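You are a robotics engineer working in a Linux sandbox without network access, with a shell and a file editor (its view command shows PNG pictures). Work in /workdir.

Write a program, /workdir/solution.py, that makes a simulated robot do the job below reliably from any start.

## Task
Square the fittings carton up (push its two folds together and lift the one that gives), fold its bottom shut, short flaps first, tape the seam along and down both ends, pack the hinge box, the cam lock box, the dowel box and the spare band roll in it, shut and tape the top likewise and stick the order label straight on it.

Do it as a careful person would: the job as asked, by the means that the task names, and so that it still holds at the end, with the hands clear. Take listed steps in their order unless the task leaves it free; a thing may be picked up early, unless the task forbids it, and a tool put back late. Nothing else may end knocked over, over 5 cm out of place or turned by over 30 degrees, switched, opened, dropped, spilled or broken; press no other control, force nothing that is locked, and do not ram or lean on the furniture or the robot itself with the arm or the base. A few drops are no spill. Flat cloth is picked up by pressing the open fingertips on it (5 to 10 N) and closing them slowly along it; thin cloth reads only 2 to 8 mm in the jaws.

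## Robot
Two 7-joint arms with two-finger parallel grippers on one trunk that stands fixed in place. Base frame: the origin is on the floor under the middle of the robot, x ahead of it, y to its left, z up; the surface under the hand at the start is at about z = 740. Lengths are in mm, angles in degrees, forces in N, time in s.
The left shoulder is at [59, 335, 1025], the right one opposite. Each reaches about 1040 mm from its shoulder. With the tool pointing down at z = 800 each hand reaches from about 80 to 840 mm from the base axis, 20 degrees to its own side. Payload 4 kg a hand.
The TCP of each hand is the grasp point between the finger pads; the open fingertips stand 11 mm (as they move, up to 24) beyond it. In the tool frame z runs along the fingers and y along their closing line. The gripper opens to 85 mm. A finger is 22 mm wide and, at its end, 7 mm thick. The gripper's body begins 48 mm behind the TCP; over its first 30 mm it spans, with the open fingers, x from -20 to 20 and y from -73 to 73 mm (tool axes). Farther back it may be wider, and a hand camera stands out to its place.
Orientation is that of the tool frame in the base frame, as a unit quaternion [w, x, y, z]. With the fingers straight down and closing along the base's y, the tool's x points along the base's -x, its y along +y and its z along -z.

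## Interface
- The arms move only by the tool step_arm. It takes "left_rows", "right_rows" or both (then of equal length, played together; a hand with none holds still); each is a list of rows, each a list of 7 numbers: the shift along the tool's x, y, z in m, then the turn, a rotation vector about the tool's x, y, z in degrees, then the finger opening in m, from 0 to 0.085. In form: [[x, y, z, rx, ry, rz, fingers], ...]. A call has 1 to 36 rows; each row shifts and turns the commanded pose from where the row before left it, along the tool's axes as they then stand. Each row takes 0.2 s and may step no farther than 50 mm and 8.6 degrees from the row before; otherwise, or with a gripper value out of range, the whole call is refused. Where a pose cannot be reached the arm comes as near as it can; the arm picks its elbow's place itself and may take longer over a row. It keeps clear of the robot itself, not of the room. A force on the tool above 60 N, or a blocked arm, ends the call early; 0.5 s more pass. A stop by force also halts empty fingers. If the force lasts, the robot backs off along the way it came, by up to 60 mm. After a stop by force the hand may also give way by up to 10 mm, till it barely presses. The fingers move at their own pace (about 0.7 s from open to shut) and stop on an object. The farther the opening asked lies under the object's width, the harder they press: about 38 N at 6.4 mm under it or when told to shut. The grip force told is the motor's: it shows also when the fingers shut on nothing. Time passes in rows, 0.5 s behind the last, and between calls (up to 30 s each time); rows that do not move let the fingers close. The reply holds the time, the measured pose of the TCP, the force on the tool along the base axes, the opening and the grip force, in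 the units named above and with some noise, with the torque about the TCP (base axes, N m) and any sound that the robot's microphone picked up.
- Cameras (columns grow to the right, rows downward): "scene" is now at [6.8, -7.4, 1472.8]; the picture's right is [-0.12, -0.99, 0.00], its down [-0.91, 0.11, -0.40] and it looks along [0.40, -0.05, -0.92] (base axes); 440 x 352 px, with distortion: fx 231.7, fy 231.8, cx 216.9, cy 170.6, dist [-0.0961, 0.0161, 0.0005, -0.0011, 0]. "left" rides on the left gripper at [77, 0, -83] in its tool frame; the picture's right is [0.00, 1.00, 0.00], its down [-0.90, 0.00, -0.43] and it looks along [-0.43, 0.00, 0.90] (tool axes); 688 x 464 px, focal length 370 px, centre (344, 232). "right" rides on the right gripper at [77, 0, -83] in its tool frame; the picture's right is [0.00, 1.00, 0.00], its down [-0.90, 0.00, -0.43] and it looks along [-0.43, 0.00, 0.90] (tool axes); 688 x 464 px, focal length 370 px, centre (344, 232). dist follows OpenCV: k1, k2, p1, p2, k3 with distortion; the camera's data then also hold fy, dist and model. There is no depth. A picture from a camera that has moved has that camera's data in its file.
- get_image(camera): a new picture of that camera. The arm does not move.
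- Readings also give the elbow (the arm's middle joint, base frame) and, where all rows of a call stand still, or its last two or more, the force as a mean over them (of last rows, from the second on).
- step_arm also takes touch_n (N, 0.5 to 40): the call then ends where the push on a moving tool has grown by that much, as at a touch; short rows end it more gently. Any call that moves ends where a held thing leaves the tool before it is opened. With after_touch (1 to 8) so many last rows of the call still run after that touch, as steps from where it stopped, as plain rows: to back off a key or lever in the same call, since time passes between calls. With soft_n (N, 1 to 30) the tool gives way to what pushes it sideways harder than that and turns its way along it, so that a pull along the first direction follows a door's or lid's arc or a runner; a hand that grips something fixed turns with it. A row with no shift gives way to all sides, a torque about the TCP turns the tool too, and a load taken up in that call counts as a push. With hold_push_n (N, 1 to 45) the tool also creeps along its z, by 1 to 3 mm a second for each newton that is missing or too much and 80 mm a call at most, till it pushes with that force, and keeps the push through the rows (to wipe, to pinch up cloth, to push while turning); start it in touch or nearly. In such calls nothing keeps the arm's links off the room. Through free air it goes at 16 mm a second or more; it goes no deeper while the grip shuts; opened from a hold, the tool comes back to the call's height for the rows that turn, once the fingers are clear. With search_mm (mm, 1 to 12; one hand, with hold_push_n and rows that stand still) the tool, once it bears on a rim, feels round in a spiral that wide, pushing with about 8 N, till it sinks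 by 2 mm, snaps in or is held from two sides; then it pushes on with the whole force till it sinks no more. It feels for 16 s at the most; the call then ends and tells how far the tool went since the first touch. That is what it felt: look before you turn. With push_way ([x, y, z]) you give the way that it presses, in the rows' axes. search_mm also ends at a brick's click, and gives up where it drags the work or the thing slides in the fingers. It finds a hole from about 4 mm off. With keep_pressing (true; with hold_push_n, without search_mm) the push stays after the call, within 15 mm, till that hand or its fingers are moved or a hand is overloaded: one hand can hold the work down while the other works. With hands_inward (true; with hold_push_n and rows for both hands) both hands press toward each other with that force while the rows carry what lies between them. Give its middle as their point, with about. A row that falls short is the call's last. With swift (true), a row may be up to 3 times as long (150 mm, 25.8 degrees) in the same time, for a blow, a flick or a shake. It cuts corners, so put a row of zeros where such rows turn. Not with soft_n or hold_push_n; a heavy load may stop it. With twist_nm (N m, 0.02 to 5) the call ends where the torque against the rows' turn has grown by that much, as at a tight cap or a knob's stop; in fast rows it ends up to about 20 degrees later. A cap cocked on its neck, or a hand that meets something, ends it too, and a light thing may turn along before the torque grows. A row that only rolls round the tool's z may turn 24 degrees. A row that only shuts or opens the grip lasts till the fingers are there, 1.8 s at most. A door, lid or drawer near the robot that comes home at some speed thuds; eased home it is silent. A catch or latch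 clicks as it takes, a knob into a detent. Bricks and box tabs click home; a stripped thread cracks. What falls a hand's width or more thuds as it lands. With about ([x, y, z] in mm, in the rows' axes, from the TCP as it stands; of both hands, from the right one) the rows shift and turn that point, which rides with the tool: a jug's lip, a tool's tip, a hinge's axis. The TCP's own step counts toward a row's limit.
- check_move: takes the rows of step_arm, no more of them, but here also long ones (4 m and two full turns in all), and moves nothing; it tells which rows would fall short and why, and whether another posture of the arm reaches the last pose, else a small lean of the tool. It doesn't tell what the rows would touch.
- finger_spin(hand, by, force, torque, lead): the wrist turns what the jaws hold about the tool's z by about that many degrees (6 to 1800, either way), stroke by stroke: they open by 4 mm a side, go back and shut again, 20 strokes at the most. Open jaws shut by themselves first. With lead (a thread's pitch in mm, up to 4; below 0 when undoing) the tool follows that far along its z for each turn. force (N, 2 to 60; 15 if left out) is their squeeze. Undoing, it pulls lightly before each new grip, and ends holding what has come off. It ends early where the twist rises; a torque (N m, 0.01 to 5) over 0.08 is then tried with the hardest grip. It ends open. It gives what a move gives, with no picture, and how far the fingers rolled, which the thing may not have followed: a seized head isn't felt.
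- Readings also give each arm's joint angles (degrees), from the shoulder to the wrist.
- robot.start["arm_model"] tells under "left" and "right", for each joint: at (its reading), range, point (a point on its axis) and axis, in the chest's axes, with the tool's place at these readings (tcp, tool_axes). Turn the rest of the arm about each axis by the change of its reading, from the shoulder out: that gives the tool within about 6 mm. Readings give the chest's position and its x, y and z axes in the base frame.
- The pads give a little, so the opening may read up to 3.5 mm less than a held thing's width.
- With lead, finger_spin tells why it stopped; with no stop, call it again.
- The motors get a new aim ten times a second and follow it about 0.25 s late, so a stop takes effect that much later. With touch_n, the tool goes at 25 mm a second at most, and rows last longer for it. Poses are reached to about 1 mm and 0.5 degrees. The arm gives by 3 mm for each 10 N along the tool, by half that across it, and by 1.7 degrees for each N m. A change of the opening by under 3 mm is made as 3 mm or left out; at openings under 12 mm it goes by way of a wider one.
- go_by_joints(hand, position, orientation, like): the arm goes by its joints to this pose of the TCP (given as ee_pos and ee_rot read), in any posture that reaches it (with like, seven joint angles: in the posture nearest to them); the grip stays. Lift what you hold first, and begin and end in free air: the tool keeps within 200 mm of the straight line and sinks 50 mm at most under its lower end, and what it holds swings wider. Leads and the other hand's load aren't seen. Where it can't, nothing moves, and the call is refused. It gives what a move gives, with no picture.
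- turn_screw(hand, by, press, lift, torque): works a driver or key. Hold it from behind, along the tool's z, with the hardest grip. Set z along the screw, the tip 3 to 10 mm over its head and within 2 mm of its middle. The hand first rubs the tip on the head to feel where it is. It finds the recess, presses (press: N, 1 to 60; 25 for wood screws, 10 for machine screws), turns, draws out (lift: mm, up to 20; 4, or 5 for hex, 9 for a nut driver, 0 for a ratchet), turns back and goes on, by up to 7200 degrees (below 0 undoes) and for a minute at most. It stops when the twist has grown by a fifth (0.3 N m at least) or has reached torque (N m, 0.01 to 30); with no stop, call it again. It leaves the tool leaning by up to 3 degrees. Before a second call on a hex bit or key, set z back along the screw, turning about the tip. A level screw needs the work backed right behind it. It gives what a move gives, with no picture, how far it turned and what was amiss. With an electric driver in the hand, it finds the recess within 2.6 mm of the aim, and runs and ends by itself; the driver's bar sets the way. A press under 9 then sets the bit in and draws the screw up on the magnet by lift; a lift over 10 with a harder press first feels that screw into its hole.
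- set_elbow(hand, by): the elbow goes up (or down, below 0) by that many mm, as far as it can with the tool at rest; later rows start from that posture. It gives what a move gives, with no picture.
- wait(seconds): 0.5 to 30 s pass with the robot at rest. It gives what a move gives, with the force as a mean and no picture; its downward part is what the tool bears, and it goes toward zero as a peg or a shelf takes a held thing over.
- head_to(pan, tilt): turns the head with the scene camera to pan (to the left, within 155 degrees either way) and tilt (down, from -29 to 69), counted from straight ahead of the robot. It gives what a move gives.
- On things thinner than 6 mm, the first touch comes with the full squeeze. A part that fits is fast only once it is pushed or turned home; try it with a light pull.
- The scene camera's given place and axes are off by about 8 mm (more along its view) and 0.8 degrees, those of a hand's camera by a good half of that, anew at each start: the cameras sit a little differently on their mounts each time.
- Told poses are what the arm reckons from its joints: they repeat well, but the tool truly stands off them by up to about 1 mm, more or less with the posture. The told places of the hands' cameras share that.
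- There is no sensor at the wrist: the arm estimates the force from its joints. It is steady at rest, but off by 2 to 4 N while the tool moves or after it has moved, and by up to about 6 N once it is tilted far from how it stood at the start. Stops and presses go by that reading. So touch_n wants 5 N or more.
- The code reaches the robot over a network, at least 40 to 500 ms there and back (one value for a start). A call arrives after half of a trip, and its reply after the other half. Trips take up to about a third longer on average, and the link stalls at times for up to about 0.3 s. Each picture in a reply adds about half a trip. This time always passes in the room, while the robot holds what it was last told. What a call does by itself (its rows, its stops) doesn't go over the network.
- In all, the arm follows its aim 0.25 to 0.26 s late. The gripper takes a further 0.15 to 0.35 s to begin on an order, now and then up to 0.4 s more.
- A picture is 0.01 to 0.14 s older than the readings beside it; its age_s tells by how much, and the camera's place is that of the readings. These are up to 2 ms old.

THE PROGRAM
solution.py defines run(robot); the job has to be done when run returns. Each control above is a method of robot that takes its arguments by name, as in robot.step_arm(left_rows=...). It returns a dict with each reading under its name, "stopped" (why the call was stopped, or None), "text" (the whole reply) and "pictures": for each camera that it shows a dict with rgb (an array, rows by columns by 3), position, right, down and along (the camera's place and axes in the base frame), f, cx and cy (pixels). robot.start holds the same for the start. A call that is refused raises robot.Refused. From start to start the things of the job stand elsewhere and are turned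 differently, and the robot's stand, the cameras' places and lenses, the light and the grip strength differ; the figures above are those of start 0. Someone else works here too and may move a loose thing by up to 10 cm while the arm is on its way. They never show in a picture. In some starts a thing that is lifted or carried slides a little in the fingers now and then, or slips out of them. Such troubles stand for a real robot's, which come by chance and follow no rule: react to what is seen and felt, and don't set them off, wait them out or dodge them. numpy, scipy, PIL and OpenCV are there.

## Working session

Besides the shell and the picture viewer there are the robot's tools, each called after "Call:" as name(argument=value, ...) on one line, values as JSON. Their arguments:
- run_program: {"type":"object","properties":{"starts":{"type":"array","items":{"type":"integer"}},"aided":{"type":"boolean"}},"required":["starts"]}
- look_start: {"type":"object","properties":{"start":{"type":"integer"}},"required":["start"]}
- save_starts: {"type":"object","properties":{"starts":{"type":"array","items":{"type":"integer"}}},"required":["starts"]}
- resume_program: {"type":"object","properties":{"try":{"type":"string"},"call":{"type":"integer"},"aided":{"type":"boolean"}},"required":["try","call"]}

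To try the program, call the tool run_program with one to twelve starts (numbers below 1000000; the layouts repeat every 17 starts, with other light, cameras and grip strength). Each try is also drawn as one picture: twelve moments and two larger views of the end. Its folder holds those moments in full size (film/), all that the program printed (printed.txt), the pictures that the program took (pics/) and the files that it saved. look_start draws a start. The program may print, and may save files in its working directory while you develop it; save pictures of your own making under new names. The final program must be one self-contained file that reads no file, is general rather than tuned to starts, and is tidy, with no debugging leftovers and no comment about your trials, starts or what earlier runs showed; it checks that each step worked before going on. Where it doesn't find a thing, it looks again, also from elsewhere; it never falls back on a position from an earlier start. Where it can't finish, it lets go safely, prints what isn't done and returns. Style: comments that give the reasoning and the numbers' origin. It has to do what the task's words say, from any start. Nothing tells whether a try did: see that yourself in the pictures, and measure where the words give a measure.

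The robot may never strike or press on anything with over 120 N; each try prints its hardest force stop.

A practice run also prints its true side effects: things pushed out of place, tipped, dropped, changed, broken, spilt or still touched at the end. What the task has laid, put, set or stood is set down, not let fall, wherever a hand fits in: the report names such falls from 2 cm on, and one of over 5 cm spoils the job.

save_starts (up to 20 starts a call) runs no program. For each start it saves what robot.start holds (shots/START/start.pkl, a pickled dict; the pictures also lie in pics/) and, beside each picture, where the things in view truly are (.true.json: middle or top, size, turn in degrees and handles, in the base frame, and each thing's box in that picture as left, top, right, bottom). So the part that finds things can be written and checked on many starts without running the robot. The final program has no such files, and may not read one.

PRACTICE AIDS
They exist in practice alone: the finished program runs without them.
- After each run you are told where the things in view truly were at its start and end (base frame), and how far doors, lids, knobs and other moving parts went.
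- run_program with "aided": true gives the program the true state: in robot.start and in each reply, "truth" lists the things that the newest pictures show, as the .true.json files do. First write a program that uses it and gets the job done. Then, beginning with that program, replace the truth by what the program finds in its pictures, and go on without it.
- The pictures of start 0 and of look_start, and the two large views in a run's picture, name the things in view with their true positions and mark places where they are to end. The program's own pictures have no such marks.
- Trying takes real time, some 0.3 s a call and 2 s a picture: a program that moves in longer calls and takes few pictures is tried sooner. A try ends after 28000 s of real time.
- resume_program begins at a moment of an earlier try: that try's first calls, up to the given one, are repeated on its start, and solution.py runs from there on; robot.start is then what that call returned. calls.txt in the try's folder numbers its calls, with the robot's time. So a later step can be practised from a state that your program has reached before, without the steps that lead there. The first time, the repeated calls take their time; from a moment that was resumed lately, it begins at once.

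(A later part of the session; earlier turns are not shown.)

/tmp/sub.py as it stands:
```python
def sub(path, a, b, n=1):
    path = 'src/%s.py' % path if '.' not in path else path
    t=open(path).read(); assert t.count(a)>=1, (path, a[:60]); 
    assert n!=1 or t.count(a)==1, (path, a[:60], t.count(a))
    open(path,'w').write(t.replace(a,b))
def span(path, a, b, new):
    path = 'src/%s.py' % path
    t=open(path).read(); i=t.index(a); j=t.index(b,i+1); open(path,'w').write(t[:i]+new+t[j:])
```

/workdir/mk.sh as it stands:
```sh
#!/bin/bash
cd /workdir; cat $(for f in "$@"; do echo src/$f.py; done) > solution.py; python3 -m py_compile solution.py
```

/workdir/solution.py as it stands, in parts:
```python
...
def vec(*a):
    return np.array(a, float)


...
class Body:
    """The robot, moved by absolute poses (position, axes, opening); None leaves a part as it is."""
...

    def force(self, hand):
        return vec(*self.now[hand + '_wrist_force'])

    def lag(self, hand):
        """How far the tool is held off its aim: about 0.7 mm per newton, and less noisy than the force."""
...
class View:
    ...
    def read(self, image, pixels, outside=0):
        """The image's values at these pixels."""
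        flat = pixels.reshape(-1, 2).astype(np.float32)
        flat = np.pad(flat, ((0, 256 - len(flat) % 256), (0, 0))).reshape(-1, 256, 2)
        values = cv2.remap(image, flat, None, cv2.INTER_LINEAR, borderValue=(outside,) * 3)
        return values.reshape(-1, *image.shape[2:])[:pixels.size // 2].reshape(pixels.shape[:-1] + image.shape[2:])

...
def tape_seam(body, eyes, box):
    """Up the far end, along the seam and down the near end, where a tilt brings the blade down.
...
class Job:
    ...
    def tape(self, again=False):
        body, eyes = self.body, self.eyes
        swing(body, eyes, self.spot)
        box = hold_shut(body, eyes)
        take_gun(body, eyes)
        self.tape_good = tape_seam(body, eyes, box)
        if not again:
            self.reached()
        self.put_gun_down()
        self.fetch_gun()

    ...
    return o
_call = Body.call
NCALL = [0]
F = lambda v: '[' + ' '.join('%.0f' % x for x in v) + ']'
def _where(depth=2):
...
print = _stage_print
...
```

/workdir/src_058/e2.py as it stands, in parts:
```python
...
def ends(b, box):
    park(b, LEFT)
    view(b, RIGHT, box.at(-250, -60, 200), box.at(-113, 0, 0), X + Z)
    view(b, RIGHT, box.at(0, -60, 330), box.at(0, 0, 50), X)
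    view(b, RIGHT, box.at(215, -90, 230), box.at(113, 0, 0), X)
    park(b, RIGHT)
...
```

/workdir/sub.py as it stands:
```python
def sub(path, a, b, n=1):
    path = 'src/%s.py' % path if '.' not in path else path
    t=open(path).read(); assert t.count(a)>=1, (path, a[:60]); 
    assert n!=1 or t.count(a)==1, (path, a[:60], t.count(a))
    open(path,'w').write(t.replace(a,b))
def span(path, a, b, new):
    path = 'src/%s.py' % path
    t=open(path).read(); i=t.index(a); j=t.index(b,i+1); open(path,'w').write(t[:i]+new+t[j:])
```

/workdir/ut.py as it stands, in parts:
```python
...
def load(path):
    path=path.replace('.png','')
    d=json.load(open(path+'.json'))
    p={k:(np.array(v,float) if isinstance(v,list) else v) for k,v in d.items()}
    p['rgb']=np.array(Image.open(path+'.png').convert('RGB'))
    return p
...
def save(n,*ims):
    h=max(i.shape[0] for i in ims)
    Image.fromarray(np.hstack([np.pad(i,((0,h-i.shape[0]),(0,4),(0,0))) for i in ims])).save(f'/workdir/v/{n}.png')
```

View /workdir/runs/058_start22/film.png

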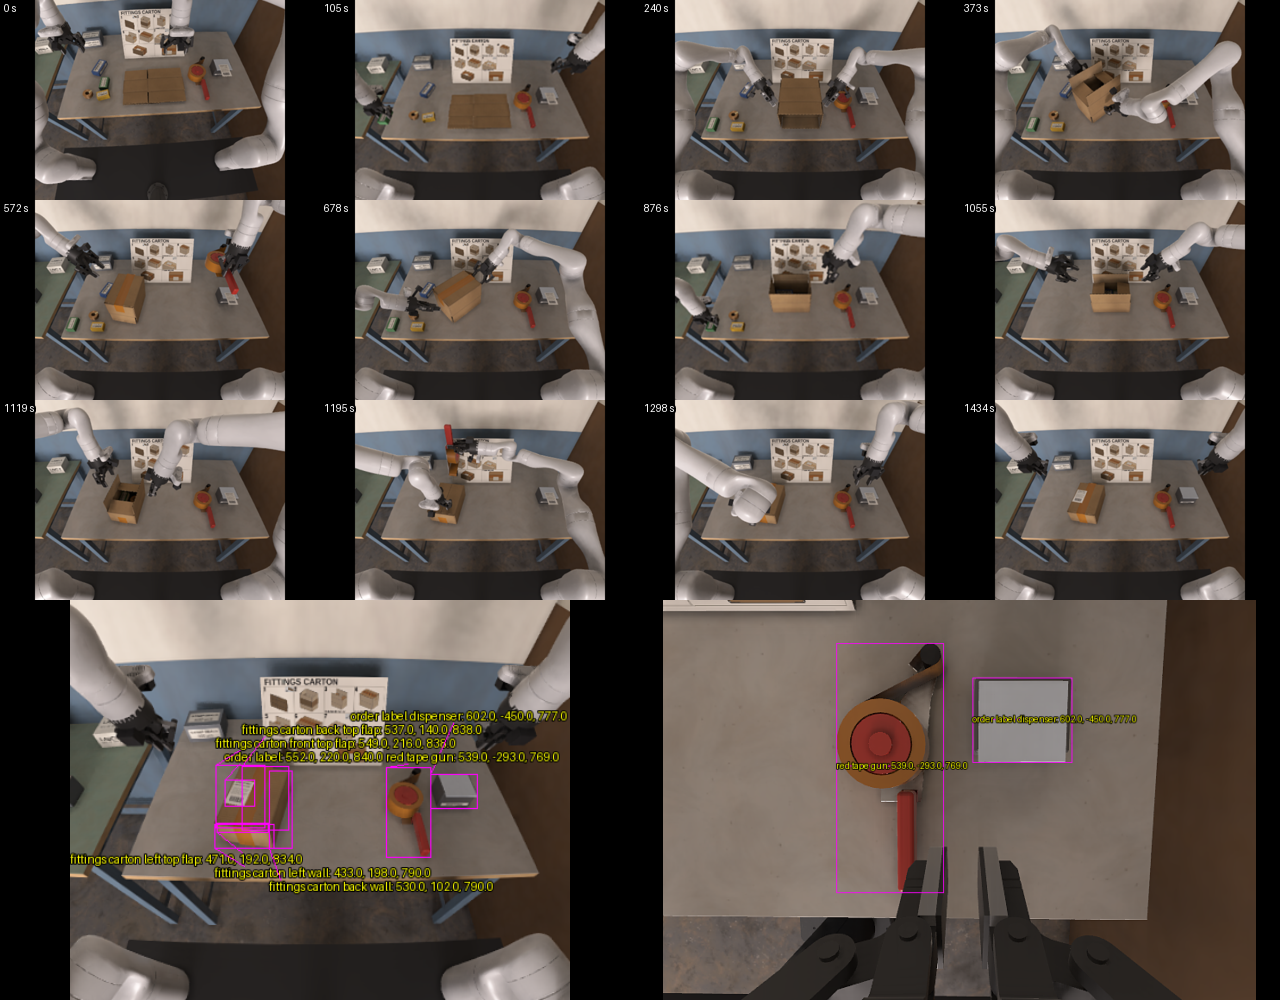

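```bash
cd /workdir && cat > ends.py <<'EOF'
#!/usr/bin/env python3
# ends.py RUN : per start, the last right picture (label) and the two bare_seam pictures
import sys,glob,re,json
import numpy as np
from PIL import Image, ImageDraw
tiles=[]
for d in sorted(glob.glob(f'runs/{sys.argv[1]}_start*')):
    key=lambda f:int(f.split('/')[-1].split('_')[0])
    r=sorted(glob.glob(d+'/pics/*_right.png'),key=key)[-1]
    seams=[]
    for f in sorted(glob.glob(d+'/pics/*_left.png'),key=key):
        j=json.load(open(f[:-3]+'json')); a=j.get('along') or j.get('forward')
        if abs(a[2]+.884)<.006 and a[0]>.3: seams.append((round(j['position'][2]>1095),f))
    last={k:f for k,f in seams}
    col=Image.new('RGB',(130,450))
    for k,f in enumerate([last.get(1),last.get(0)]):
        if f: col.paste(Image.open(f).crop((60,80,500,384)).rotate(-90 if 0 else 90,expand=True).resize((130,150)),(0,150*k))
    col.paste(Image.open(r).crop((204,72,484,392)).resize((130,150)),(0,300))
    ImageDraw.Draw(col).text((2,2),d.split('start')[1],fill=(255,255,0)); tiles.append(np.array(col))
Image.fromarray(np.hstack(tiles)).save('v/a.png')
EOF
chmod +x ends.py; ./ends.py 058; grep -h "bare_seam [0-9]\|tape_seam [TF]" runs/058_*/log.txt | sort | uniq -c
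```

```text
     20   -> bare_seam 0.0 0.0
     20   -> tape_seam True
```

View /workdir/v/a.png

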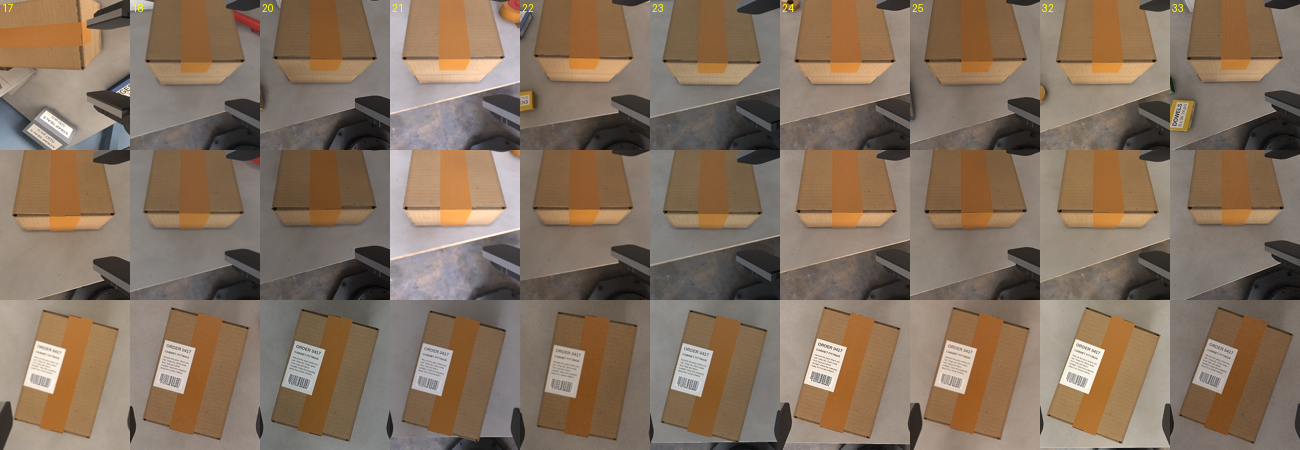

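```bash
cd /workdir && for d in runs/05[0-8]_*; do f=$(ls $d/state*.txt 2>/dev/null | sort -V | tail -1); [ -n "$f" ] && grep -o "'maybe_inside': \[[^]]\+\]" $f | sed "s#^#$d #"; done; grep -h SLIPPED runs/05[0-8]_*/log.txt | cut -c1-60 | awk '{print $2,$6,$7}' | sort | uniq -c
```

```text
runs/054_start6 'maybe_inside': ['dowel box']
      1 hand_gun_over:1627 row 34
      1 lay_gun:1449 row 9
      1 lift_gun:1413 row 5
      1 lift_gun:1425 row 3
      1 lift_gun:1430  
      1 put_good:1506 row 5
      1 put_good:1603 row 11
      1 put_good:1786 row 6
      1 put_good:1805 row 4
      1 put_good:1805 row 8
      1 set_aside:1730 row 5
      1 set_aside:1766 row 8
      1 take_good:1446 row 6
      1 take_good:1708 row 5
      1 take_good:1727 row 4
      1 take_good:1727 row 5
      1 take_good:1727 row 7
      1 take_good:1727 row 9
      1 take_gun:1335 row 10
      1 tape_seam:1343 row 5
      1 tape_seam:1369 row 3
```

```bash
cd /workdir && grep -c "\-> tape_seam" runs/0[45]*/log.txt | grep -v ":[012]$"; grep -l "tape_seam False" runs/*/log.txt; cat > ed.py <<'EOF'
from sub import *
sub('job', '''        self.tape_good = tape_seam(body, eyes, box)
''', '''        self.tape_good = False
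        self.tape_good = tape_seam(body, eyes, box) or again        # over tape, the sounds tell nothing
''')
sub('core', '''    def force(self, hand):
        return vec(*self.now[hand + '_wrist_force'])

''', '')
sub('dbg', '''_call = Body.call
''', '''_call = Body.call
Body.force = lambda self, hand: vec(*self.now[hand + '_wrist_force'])
''')
EOF
python3 ed.py; ./mk.sh core eyes skills job; python3 - <<'EOF'
import ast,re,collections
src=open('/workdir/solution.py').read(); t=ast.parse(src)
names=collections.Counter(re.findall(r'\w+',src))
for n in ast.walk(t):
    if isinstance(n,(ast.FunctionDef,ast.ClassDef)) and names[n.name]<2: print('unused',n.name)
    if isinstance(n,ast.Name) and isinstance(n.ctx,ast.Store) and names[n.id]<2: print('unused var',n.id,n.lineno)
    if isinstance(n,ast.Attribute) and isinstance(n.ctx,ast.Store) and names[n.attr]<2: print('unused attr',n.attr)
    if isinstance(n,ast.FunctionDef):
        loads={x.id for x in ast.walk(n) if isinstance(x,ast.Name) and isinstance(x.ctx,ast.Load)}
        st={x.id for x in ast.walk(n) if isinstance(x,ast.Name) and isinstance(x.ctx,ast.Store)}|{a.arg for a in n.args.args}
        if st-loads-{'_','self'}: print(n.name,st-loads-{'_','self'})
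print(len(src.split('\n')), collections.Counter(len(l)//10*10 for l in src.split('\n') if len(l)>119))
EOF
grep -n "shift(opening\|opening=" solution.py | head; cat res.sh
```

```text
runs/050_start0/log.txt:3
runs/050_start1/log.txt:23
runs/050_start12/log.txt:6
runs/050_start2/log.txt:5
runs/050_start3/log.txt:4
runs/056_start13/log.txt:3
runs/050_start0/log.txt
runs/050_start1/log.txt
runs/050_start12/log.txt
runs/050_start2/log.txt
runs/050_start3/log.txt
runs/056_start13/log.txt
runs/056_start4/log.txt
hides {'place', 'values', 'view'}
2333 Counter({120: 59, 130: 11})
110:def by_tip(point, R, opening=0):
358:    def shift(self, opening=None, mm=40, rest=1, **shifts):
1834:def label_pose(label, way, tilt, opening=0, back=0):
#!/bin/bash
# res.sh run call [extra src]: solution.py that resumes from that state
cd /workdir; r=$1; c=$2; shift; shift
echo "STATE = $(cat runs/$r/state$c.txt)" > src/state.py; ./mk.sh core eyes skills job dbg state "$@"
```

```bash
cd /workdir; ls; wc -l src/*.py solution.py; cat mk.sh; sed -n 1,140p src/core.py
```

```text
__pycache__
cs.py
dev
ed.py
ends.py
ev.sh
fake.py
feas.py
feas2.py
fit.py
fit2.py
fv.sh
kin.py
lab.py
last.sh
lay.py
lg.sh
m.py
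mk.sh
pics
res.sh
runs
see.sh
sh.sh
shots
solution.py
src
src_047
src_050
src_054
src_056
src_058
src_old
start0
sub.py
summ.py
summ2.py
t1.py
t10.py
t11.py
t12.py
t13.py
t14.py
t15.py
t2.py
t3.py
t4.py
t5.py
t6.py
t9.py
tables.json
ut.py
v
vt.py
   433 src/core.py
   154 src/dbg.py
    18 src/e1.py
    21 src/e2.py
    20 src/e3.py
    18 src/e4.py
    23 src/e5.py
    19 src/e6.py
   557 src/eyes.py
   388 src/job.py
    38 src/job0.py
    33 src/plan.py
    21 src/rec.py
   954 src/skills.py
     1 src/state.py
     4 src/stop5.py
    14 src/vis.py
  2332 solution.py
  5048 total
#!/bin/bash
cd /workdir; cat $(for f in "$@"; do echo src/$f.py; done) > solution.py; python3 -m py_compile solution.py
import math
import re
from contextlib import suppress
from itertools import product

import cv2
import numpy as np
from scipy.optimize import least_squares
from scipy.spatial import KDTree
from scipy.spatial.distance import cdist
from scipy.spatial.transform import Rotation

LEFT, RIGHT = 'left', 'right'
HANDS = (LEFT, RIGHT)
SIDE = {LEFT: 1, RIGHT: -1}
X, Y, Z = np.eye(3)
TABLE = 740.0


class Trouble(Exception):
    """A step did not work out."""


class Slipped(Trouble):
    """What a hand carried has left its fingers."""


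class FellShort(Trouble):
    """A hand did not get where it was sent."""


class Refusal(Trouble):
    """The robot would not make a move."""


def expect(good, what):
    if not good:
        raise Trouble(what)


# ---------------------------------------------------------------- geometry

def vec(*a):
    return np.array(a, float)


def norm(v):
    return float(np.linalg.norm(v))


def unit(v):
    return np.asarray(v, float) / norm(v)


def sin(a):
    return math.sin(math.radians(a))


def cos(a):
    return math.cos(math.radians(a))


def wrap(a, period=360):
    return (a + period / 2) % period - period / 2


def heading(yaw):
    return vec(cos(yaw), sin(yaw), 0)


def yaw_of(v):
    return math.degrees(math.atan2(v[1], v[0]))


def turned(axis, angle):
    return Rotation.from_rotvec(unit(axis) * math.radians(angle)).as_matrix()


def rotvec(R):
    return Rotation.from_matrix(R).as_rotvec()


def matrix(rv):
    return Rotation.from_rotvec(rv).as_matrix()


def skew(vectors):
    """The matrices of the cross products with these vectors."""
    return np.tensordot(vectors, [[[0, 0, 0], [0, 0, -1], [0, 1, 0]], [[0, 0, 1], [0, 0, 0], [-1, 0, 0]],
                                  [[0, -1, 0], [1, 0, 0], [0, 0, 0]]], 1)


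def frame(z, x):
    """Tool axes with the fingers along z and the camera on the side of x."""
    z = unit(z)
    x = unit(x - z * (z @ x))
    return np.column_stack([x, np.cross(z, x), z])


def leaning(way, angle):
    """Direction of fingers that point down and, by angle, toward way."""
    return -Z * cos(angle) + way * sin(angle)


def tip_length(opening):
    """How far the fingertips stand beyond the TCP; they swing on an arc."""
    return float(np.interp(opening, [0, 20, 40, 60, 85], [23, 23.5, 21.8, 18, 10.3]))


def by_tip(point, R, opening=0):
    """The pose that has the middle between the fingertips at point."""
    return point - R[:, 2] * tip_length(opening), R, opening


def shifted(pose, by):
    return (pose[0] + by,) + tuple(pose[1:])


def despite(slide, pose):
    """The pose that brings a thing which has slid in the fingers to where it would be at pose."""
    R = pose[1] @ turned(Y, -slide[2])
    return (pose[0] - R @ (slide[0], 0, slide[1]), R) + tuple(pose[2:])


class Place:
    """A thing's middle and yaw; u runs along it and w across, to the left of u."""

    def __init__(self, x, y, z, yaw):
        self.middle, self.yaw = vec(x, y, z), yaw
        self.u, self.w = heading(yaw), heading(yaw + 90)

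    def at(self, u=0, w=0, z=0):
        return self.middle + u * self.u + w * self.w + z * Z

    def put(self, points):
        """From the thing's own axes into the robot's."""
        return self.middle + points @ np.array([self.u, self.w, Z])

    def near(self, other, mm, deg):
        return norm((other.middle - self.middle)[:2]) < mm and abs(wrap(other.yaw - self.yaw, 180)) < deg
```

```bash
cd /workdir; sed -n 140,433p src/core.py
```

```text
        return norm((other.middle - self.middle)[:2]) < mm and abs(wrap(other.yaw - self.yaw, 180)) < deg

    def but(self, z=None, yaw=None):
        return Place(*self.middle[:2], self.middle[2] if z is None else z, self.yaw if yaw is None else yaw)

    def toward(self, other, f):
        return Place(*self.middle + f * (other.middle - self.middle), self.yaw + f * (other.yaw - self.yaw))

    def facing(self, yaw):
        """The same place of a symmetric thing, with u as near to yaw as can be."""
        return self.but(yaw=yaw + wrap(self.yaw - yaw, 180))


# ---------------------------------------------------------------- the arms

UPPER_ARM, FOREARM, WRIST = 421.0, 315.0, 308.0     # by the arm model; the last is from the wrist's bend to the TCP
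END_MARGIN = vec(20, 15, 20, 6, 20, 12, 20)         # degrees that each joint should stay off its ends
NEAR, FAR = 250, 730    # wrist to shoulder, with the elbow at the ends of its range


class Arm:
    """Kinematics from the robot's own arm model, to choose poses that it can follow."""

    def __init__(self, model, chest):
        self.q0 = vec(*model['at'])
        self.limit, self.middle = np.max(model['range'], 1), np.mean(model['range'], 1)
        self.points = np.array(model['point']) + chest
        self.axes = np.array([unit(a) for a in model['axis']])
        self.cross = skew(self.axes)
        self.tcp = vec(*model['tcp']) + chest
        self.tool = matrix(rotvec(np.array(model['tool_axes']).T))
        self.shoulder = self.points[1]
        self.wall = -700        # y of the wall on the right

    def forward(self, q):
        R, t, points, axes = np.eye(3), np.zeros(3), [], []
        for p, a, K, d in zip(self.points, self.axes, self.cross, np.radians(q - self.q0)):
            points.append(R @ p + t)
            axes.append(R @ a)
            R = R @ (np.eye(3) + math.sin(d) * K + (1 - math.cos(d)) * K @ K)
            t = points[-1] - R @ p
        return R @ self.tcp + t, R @ self.tool, np.array(points), np.array(axes)

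    def _jacobian(self, q):
        p, R, points, axes = self.forward(q)
        return p, R, np.vstack([np.einsum('ijk,ik->ji', skew(axes), p - points) / 300, axes.T])

    def follow(self, q, pose):
        """The joints at pose and the miss in mm, if the arm goes there from q by the least joint motion, as it does."""
        for _ in range(12):
            p, R, J = self._jacobian(q)
            miss = np.r_[(pose[0] - p) / 300, rotvec(pose[1] @ R.T)]
            if norm(miss) < .005:
                break
            dq = J.T @ np.linalg.solve(J @ J.T + 1e-4 * np.eye(6), miss * min(1, .25 / norm(miss)))
            q = np.clip(q + np.degrees(dq), -self.limit + 2 * self.middle, self.limit)
        return q, 300 * norm(miss)

    def swivel(self, q):
        """How far the elbow is swung outward from straight up, about the line from shoulder to wrist."""
        points = self.forward(q)[2]
        line = unit(points[5] - points[1])
        up = unit(Z - line * line[2])
        elbow = points[3] - points[1]
        return math.degrees(math.atan2(elbow @ np.cross(up, line) * np.sign(self.shoulder[1]), elbow @ up))

    def postures(self, pose, bend=1):
        """Joint angles for a pose with the elbow swung out by various angles, and the wrist bent that way (1 or -1).

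        They are worked out for an arm without its small offsets, which stands straight up at zero, and then refined."""
        out = pose[0] - WRIST * pose[1][:, 2] - self.shoulder
        line, d = unit(out), np.clip(norm(out), NEAR, FAR)
        up = unit(Z - line * line[2])
        along = (d * d + UPPER_ARM ** 2 - FOREARM ** 2) / (2 * d)
        _, upright, _, axes = self.forward(np.zeros(7))
        for swivel in (0, 15, 28, 40, 52, 65, 80):
            aside = cos(swivel) * up + sin(swivel) * np.cross(up, line) * np.sign(self.shoulder[1])
            elbow = along * line + math.sqrt(UPPER_ARM ** 2 - along ** 2) * aside
            upper, fore = frame(elbow, line), frame(d * line - elbow, -elbow)
            a, b, c = Rotation.from_matrix(fore.T @ pose[1] @ upright.T).as_euler('ZYZ', True)
            q = vec(*Rotation.from_matrix(upper).as_euler('ZYZ', True), math.degrees(math.acos(upper[:, 2] @ fore[:, 2])),
                    a + 90 - 90 * bend, bend * b, c + 90 - 90 * bend)
            q, miss = self.follow(wrap(q) * np.sign(axes.sum(1)), pose)
            if miss < 2 and (abs(q - self.middle) < self.limit - self.middle - 3).all():
                yield q

    def strain(self, q, poses):
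        """How badly the arm follows the poses from q: misses, joints near their ends, the elbow near the wall
        or the table, inward or far out, the upper arm so upright that the shoulder may go over, and the forearm turned over."""
        worst = 0
        for pose in poses:
            q, miss = self.follow(q, pose)
            ends = np.maximum(0, abs(q - self.middle) - (self.limit - self.middle - END_MARGIN))
            swivel, joints = self.swivel(q), self.forward(q)[2]
            wall = max(0, self.wall + 90 - joints[:, 1].min(), TABLE + 190 - joints[3, 2])
            worst = max(worst, max(0, miss - 2) + (ends ** 2).sum() / 15 + (wall / 8) ** 2
                        + (max(0, 10 - swivel) / 8) ** 2 + (max(0, swivel - 50) / 20) ** 2
                        + (np.clip(16 - q[1], 0, 22) / 3.5) ** 2 + (max(0, abs(q[4]) - 105) / 12) ** 2)
        return worst

    def room(self, *poses):
        """The least margin of the poses in mm: to the wrist's reach, and at 4 mm a degree to the end of its bend."""
        margins = []
        for p, R, *_ in poses:
            out = p - WRIST * R[:, 2] - self.shoulder
            d = np.clip(norm(out), NEAR, FAR)
            elbow = math.acos((FOREARM ** 2 + d * d - UPPER_ARM ** 2) / (2 * FOREARM * d))
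            bend = math.degrees(math.acos(unit(out) @ R[:, 2]) - .8 * elbow)
            margins += [FAR - norm(out), norm(out) - NEAR - 20, 4 * (self.limit[5] - bend)]
        return min(margins)

    def within_reach(self, pose):
        """The pose, shifted toward or away from the shoulder as far as it needs."""
        out = unit(pose[0] - WRIST * pose[1][:, 2] - self.shoulder)
        tries = [shifted(pose, d * out) for d in (0, -15, 15, -30, 30, -50, 50, -75, 75, -100, 100, -130)]
        return max(tries, key=lambda t: min(self.room(t), 15))


class Body:
    """The robot, moved by absolute poses (position, axes, opening); None leaves a part as it is."""

    def __init__(self, robot):
        self.robot, self.now = robot, dict(robot.start)
        chest = vec(*self.now['chest position'])
        self.arm = {h: Arm(self.now['arm_model'][h], chest) for h in HANDS}
        self.aim = {h: (*self.pose(h), self.opening(h)) for h in HANDS}
        self.carrying, self.width = {}, {}      # by hand: the name of the thing, and the opening on it
        self.grasp, self.heard = None, ''       # how the gun is held; the sounds of late

    def call(self, name, **arguments):
        try:
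            reply = getattr(self.robot, name)(**arguments)
        except self.robot.Refused as refusal:
            raise Refusal(f'the robot refused {name}: {refusal}')
        self.now.update(reply)
        self.heard += ' '.join(re.findall('heard:(.*)', reply['text']))
        stop = reply.get('stopped') or ''
        if stop:    # any stop sets the aims of both hands to where they are
            self.aim = {h: (*self.pose(h), self.aim[h][2]) for h in HANDS}
        for h in self.carrying:
            if ('left the tool' in stop and h + ' hand' in stop or self.now[h + '_grip_force'] < 4
                    or self.opening(h) < self.width[h] / 2 - 1):
                raise Slipped(f'the {self.carrying.pop(h)} slipped out of the fingers')
        return reply

    def hold(self, hand, name):
        self.carrying[hand], self.width[hand] = name, self.opening(hand)

    def pose(self, hand):
        w, x, y, z = self.now[hand + '_ee_rot']
        return vec(*self.now[hand + '_ee_pos']), Rotation.from_quat([x, y, z, w]).as_matrix()

    def opening(self, hand):
        return self.now[hand + '_opening']

    def joints(self, hand):
        return vec(*self.now[hand + '_joint angles'])

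    def lag(self, hand):
        """How far the tool is held off its aim: about 0.7 mm per newton, and less noisy than the force."""
        return self.pose(hand)[0] - self.aim[hand][0]

    def wait(self, seconds):
        self.call('wait', seconds=seconds)

    def _rows(self, ways, mm, deg):
        """Cuts ways of equal length into steps of at most mm and deg."""
        rows, last = [], dict(self.aim)
        for goals in zip(*ways.values()):
            legs, n = {}, 1
            for h, goal in zip(ways, goals):
                new = tuple(a if b is None else b for a, b in zip(last[h], (*goal, None, None)))
                shift, turn = new[0] - last[h][0], rotvec(last[h][1].T @ new[1])
                n = max(n, math.ceil(max(norm(shift) / mm, math.degrees(norm(turn)) / deg) - 1e-6))
                legs[h], last[h] = (last[h], shift, turn, new[2]), new
            rows += [{h: (old[0] + shift * k / n, old[1] @ matrix(turn * k / n), opening)
                      for h, (old, shift, turn, opening) in legs.items()} for k in range(1, n + 1)]
        return rows

    def move(self, mm=40, deg=7, rest=1, touch=None, **ways):
        """Moves the named hands together through a pose or a list of poses each.

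        Returns whether it ended at a touch."""
        ways = {h: way if isinstance(way, list) else [way] for h, way in ways.items()}
        rows = self._rows(ways, mm, deg)
        rows += rows[-1:] * rest
        stops = 0
        while rows:
            before, batch = dict(self.aim), {h + '_rows': [] for h in rows[0]}
            for row in rows[:36]:
                for h, (p, R, opening) in row.items():
                    p0, R0, _ = self.aim[h]
                    step = [*R0.T @ (p - p0) / 1000, *np.degrees(rotvec(R0.T @ R)), min(opening, 85) / 1000]
                    batch[h + '_rows'].append([float(v) for v in step])
                    self.aim[h] = row[h]
            stop = self.call('step_arm', **batch, **({'touch_n': touch} if touch else {}))['stopped']
            if not stop:
                rows = rows[36:]
                continue
            if touch and 'as much as was asked' in stop:
                return True
            expect('left the tool' in stop and stops < 4, stop)
            # Two fingertips that only rested on card count as a grip too: go on from there.
            stops += 1
            done = re.search(r'row (\d+)', stop)
            rows = [{**before, **row} for row in rows[min(int(done[1]) if done else len(rows), len(rows), 36) - 1:]]
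            rows = self._rows({h: [rows[0][h]] for h in HANDS}, mm, deg) + rows[1:]
        short = [h for h in ways if norm(self.lag(h)) > 24]
        for h in short:
            self.aim[h] = (*self.pose(h), self.aim[h][2])
        if short:
            raise FellShort(f'the {short[0]} hand did not get where it was sent')
        return False

    def feel(self, **ways):
        """Moves slowly where nothing should be, and stops at a push of 12 N, well over the reading's drift."""
        expect(not self.move(mm=5, deg=3, touch=12, **ways), 'something is in the way')

    def shift(self, opening=None, mm=40, rest=1, **shifts):
        ways = {h: (self.aim[h][0] + by, None, opening) for h, by in shifts.items()}
        return self.move(mm=mm, rest=rest, **ways)

    def grip(self, hand, opening):
        self.move(rest=3, **{hand: (None, None, opening)})

    def route(self, hand, goal):
        """The strain and the poses of a way to goal through free air, rolling the way round that suits the wrist."""
        arm, (p0, R0, _) = self.arm[hand], self.aim[hand]
        axis = np.cross(R0[:, 2], goal[1][:, 2])
        tilt = axis / (norm(axis) + 1e-9) * math.atan2(norm(axis), R0[:, 2] @ goal[1][:, 2])
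        roll = yaw_of(((matrix(tilt) @ R0).T @ goal[1])[:, 0])
        routes = []
        for r in (roll, roll - math.copysign(360, roll)):
            way = [arm.within_reach((p0 + f * (goal[0] - p0), matrix(f * tilt) @ R0 @ turned(Z, f * r), *goal[2:]))
                   for f in np.arange(1, 8) / 8] + [goal]
            routes.append((arm.strain(self.joints(hand), way) + abs(r) / 100, way))
            if routes[0][0] < 4:
                break
        return min(routes, key=lambda route: route[0])

    def by_joints(self, hand, pose, like):
        """Where that is refused, the arm has to find a posture as it goes."""
        try:
            self.call('go_by_joints', hand=hand, position=pose[0].tolist(), like=like.tolist(),
                      orientation=np.roll(Rotation.from_matrix(pose[1]).as_quat(), 1).tolist())
            self.aim[hand] = (*pose[:2], self.aim[hand][2])
        except Refusal:
            pass

    def settle(self, hand, poses):
        """In free air: takes the posture from which the arm follows these poses best, if that gains anything."""
        arm, q, here = self.arm[hand], self.joints(hand), self.aim[hand]
        now = arm.strain(q, poses)
        if now < 2:
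            return
        options = [(arm.strain(other, poses) + norm(other - q) / 100, other, here)
                   for bend in (1, -1) for other in arm.postures(here, bend)
                   if abs(other - q).max() < 100 or norm(arm.forward((q + other) / 2)[0] - here[0]) < 70]
        # Turning the wrist over swings the tool wide, so that is done high over the table and away from the other hand.
        raised = [arm.within_reach(shifted(here, f * max(0, 1150 - here[0][2]) * Z)) for f in (1, .5)]
        high = next((pose for pose in raised if arm.strain(q, [(p, here[1]) for p in np.linspace(here[0], pose[0], 6)])
                     < arm.strain(q, [here]) + 15), here)
        alone = all(norm(high[0] - self.aim[h][0]) > 220 for h in HANDS if h != hand)
        if alone and hand not in self.carrying and min([now] + [option[0] for option in options]) > 8:
            options += [(arm.strain(other, [here] + poses) + 5, other, high)
                        for bend in (1, -1) for other in arm.postures(high, bend)]
        strain, best, pose = min(options, key=lambda option: option[0], default=(now, q, here))
        if strain < now - 1:
            if pose is not here:
                self.move(**{hand: pose})
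            self.by_joints(hand, pose, best)
            if pose is not here:
                self.move(rest=2, **{hand: here})

    def fly(self, **goals):
        """Takes each hand through free air to a pose, or to the first of a list, ready for the rest of it."""
        goals = {h: goal if isinstance(goal, list) else [goal] for h, goal in goals.items()}
        ways = {}
        for h, poses in goals.items():
            strain, ways[h] = self.route(h, poses[0])
            if strain > 9:
                self.settle(h, ways[h] + poses[1:])
        try:
            self.move(mm=48, deg=8.4, rest=2, **ways)
        except FellShort:
            # A joint has come to its end. High over the table, an empty hand may go on by its joints.
            for h, (goal, *_) in goals.items():
                postures = list(self.arm[h].postures(goal))
                if postures and h not in self.carrying and min(goal[0][2], self.aim[h][0][2]) > TABLE + 200:
                    self.by_joints(h, goal, min(postures, key=lambda q: self.arm[h].strain(q, [goal])))
            self.move(rest=2, **{h: poses[0] for h, poses in goals.items()})
        for h, poses in goals.items():
            self.settle(h, poses)
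            self.aim[h] = (*self.pose(h), self.aim[h][2])       # relative rows add up small errors
```

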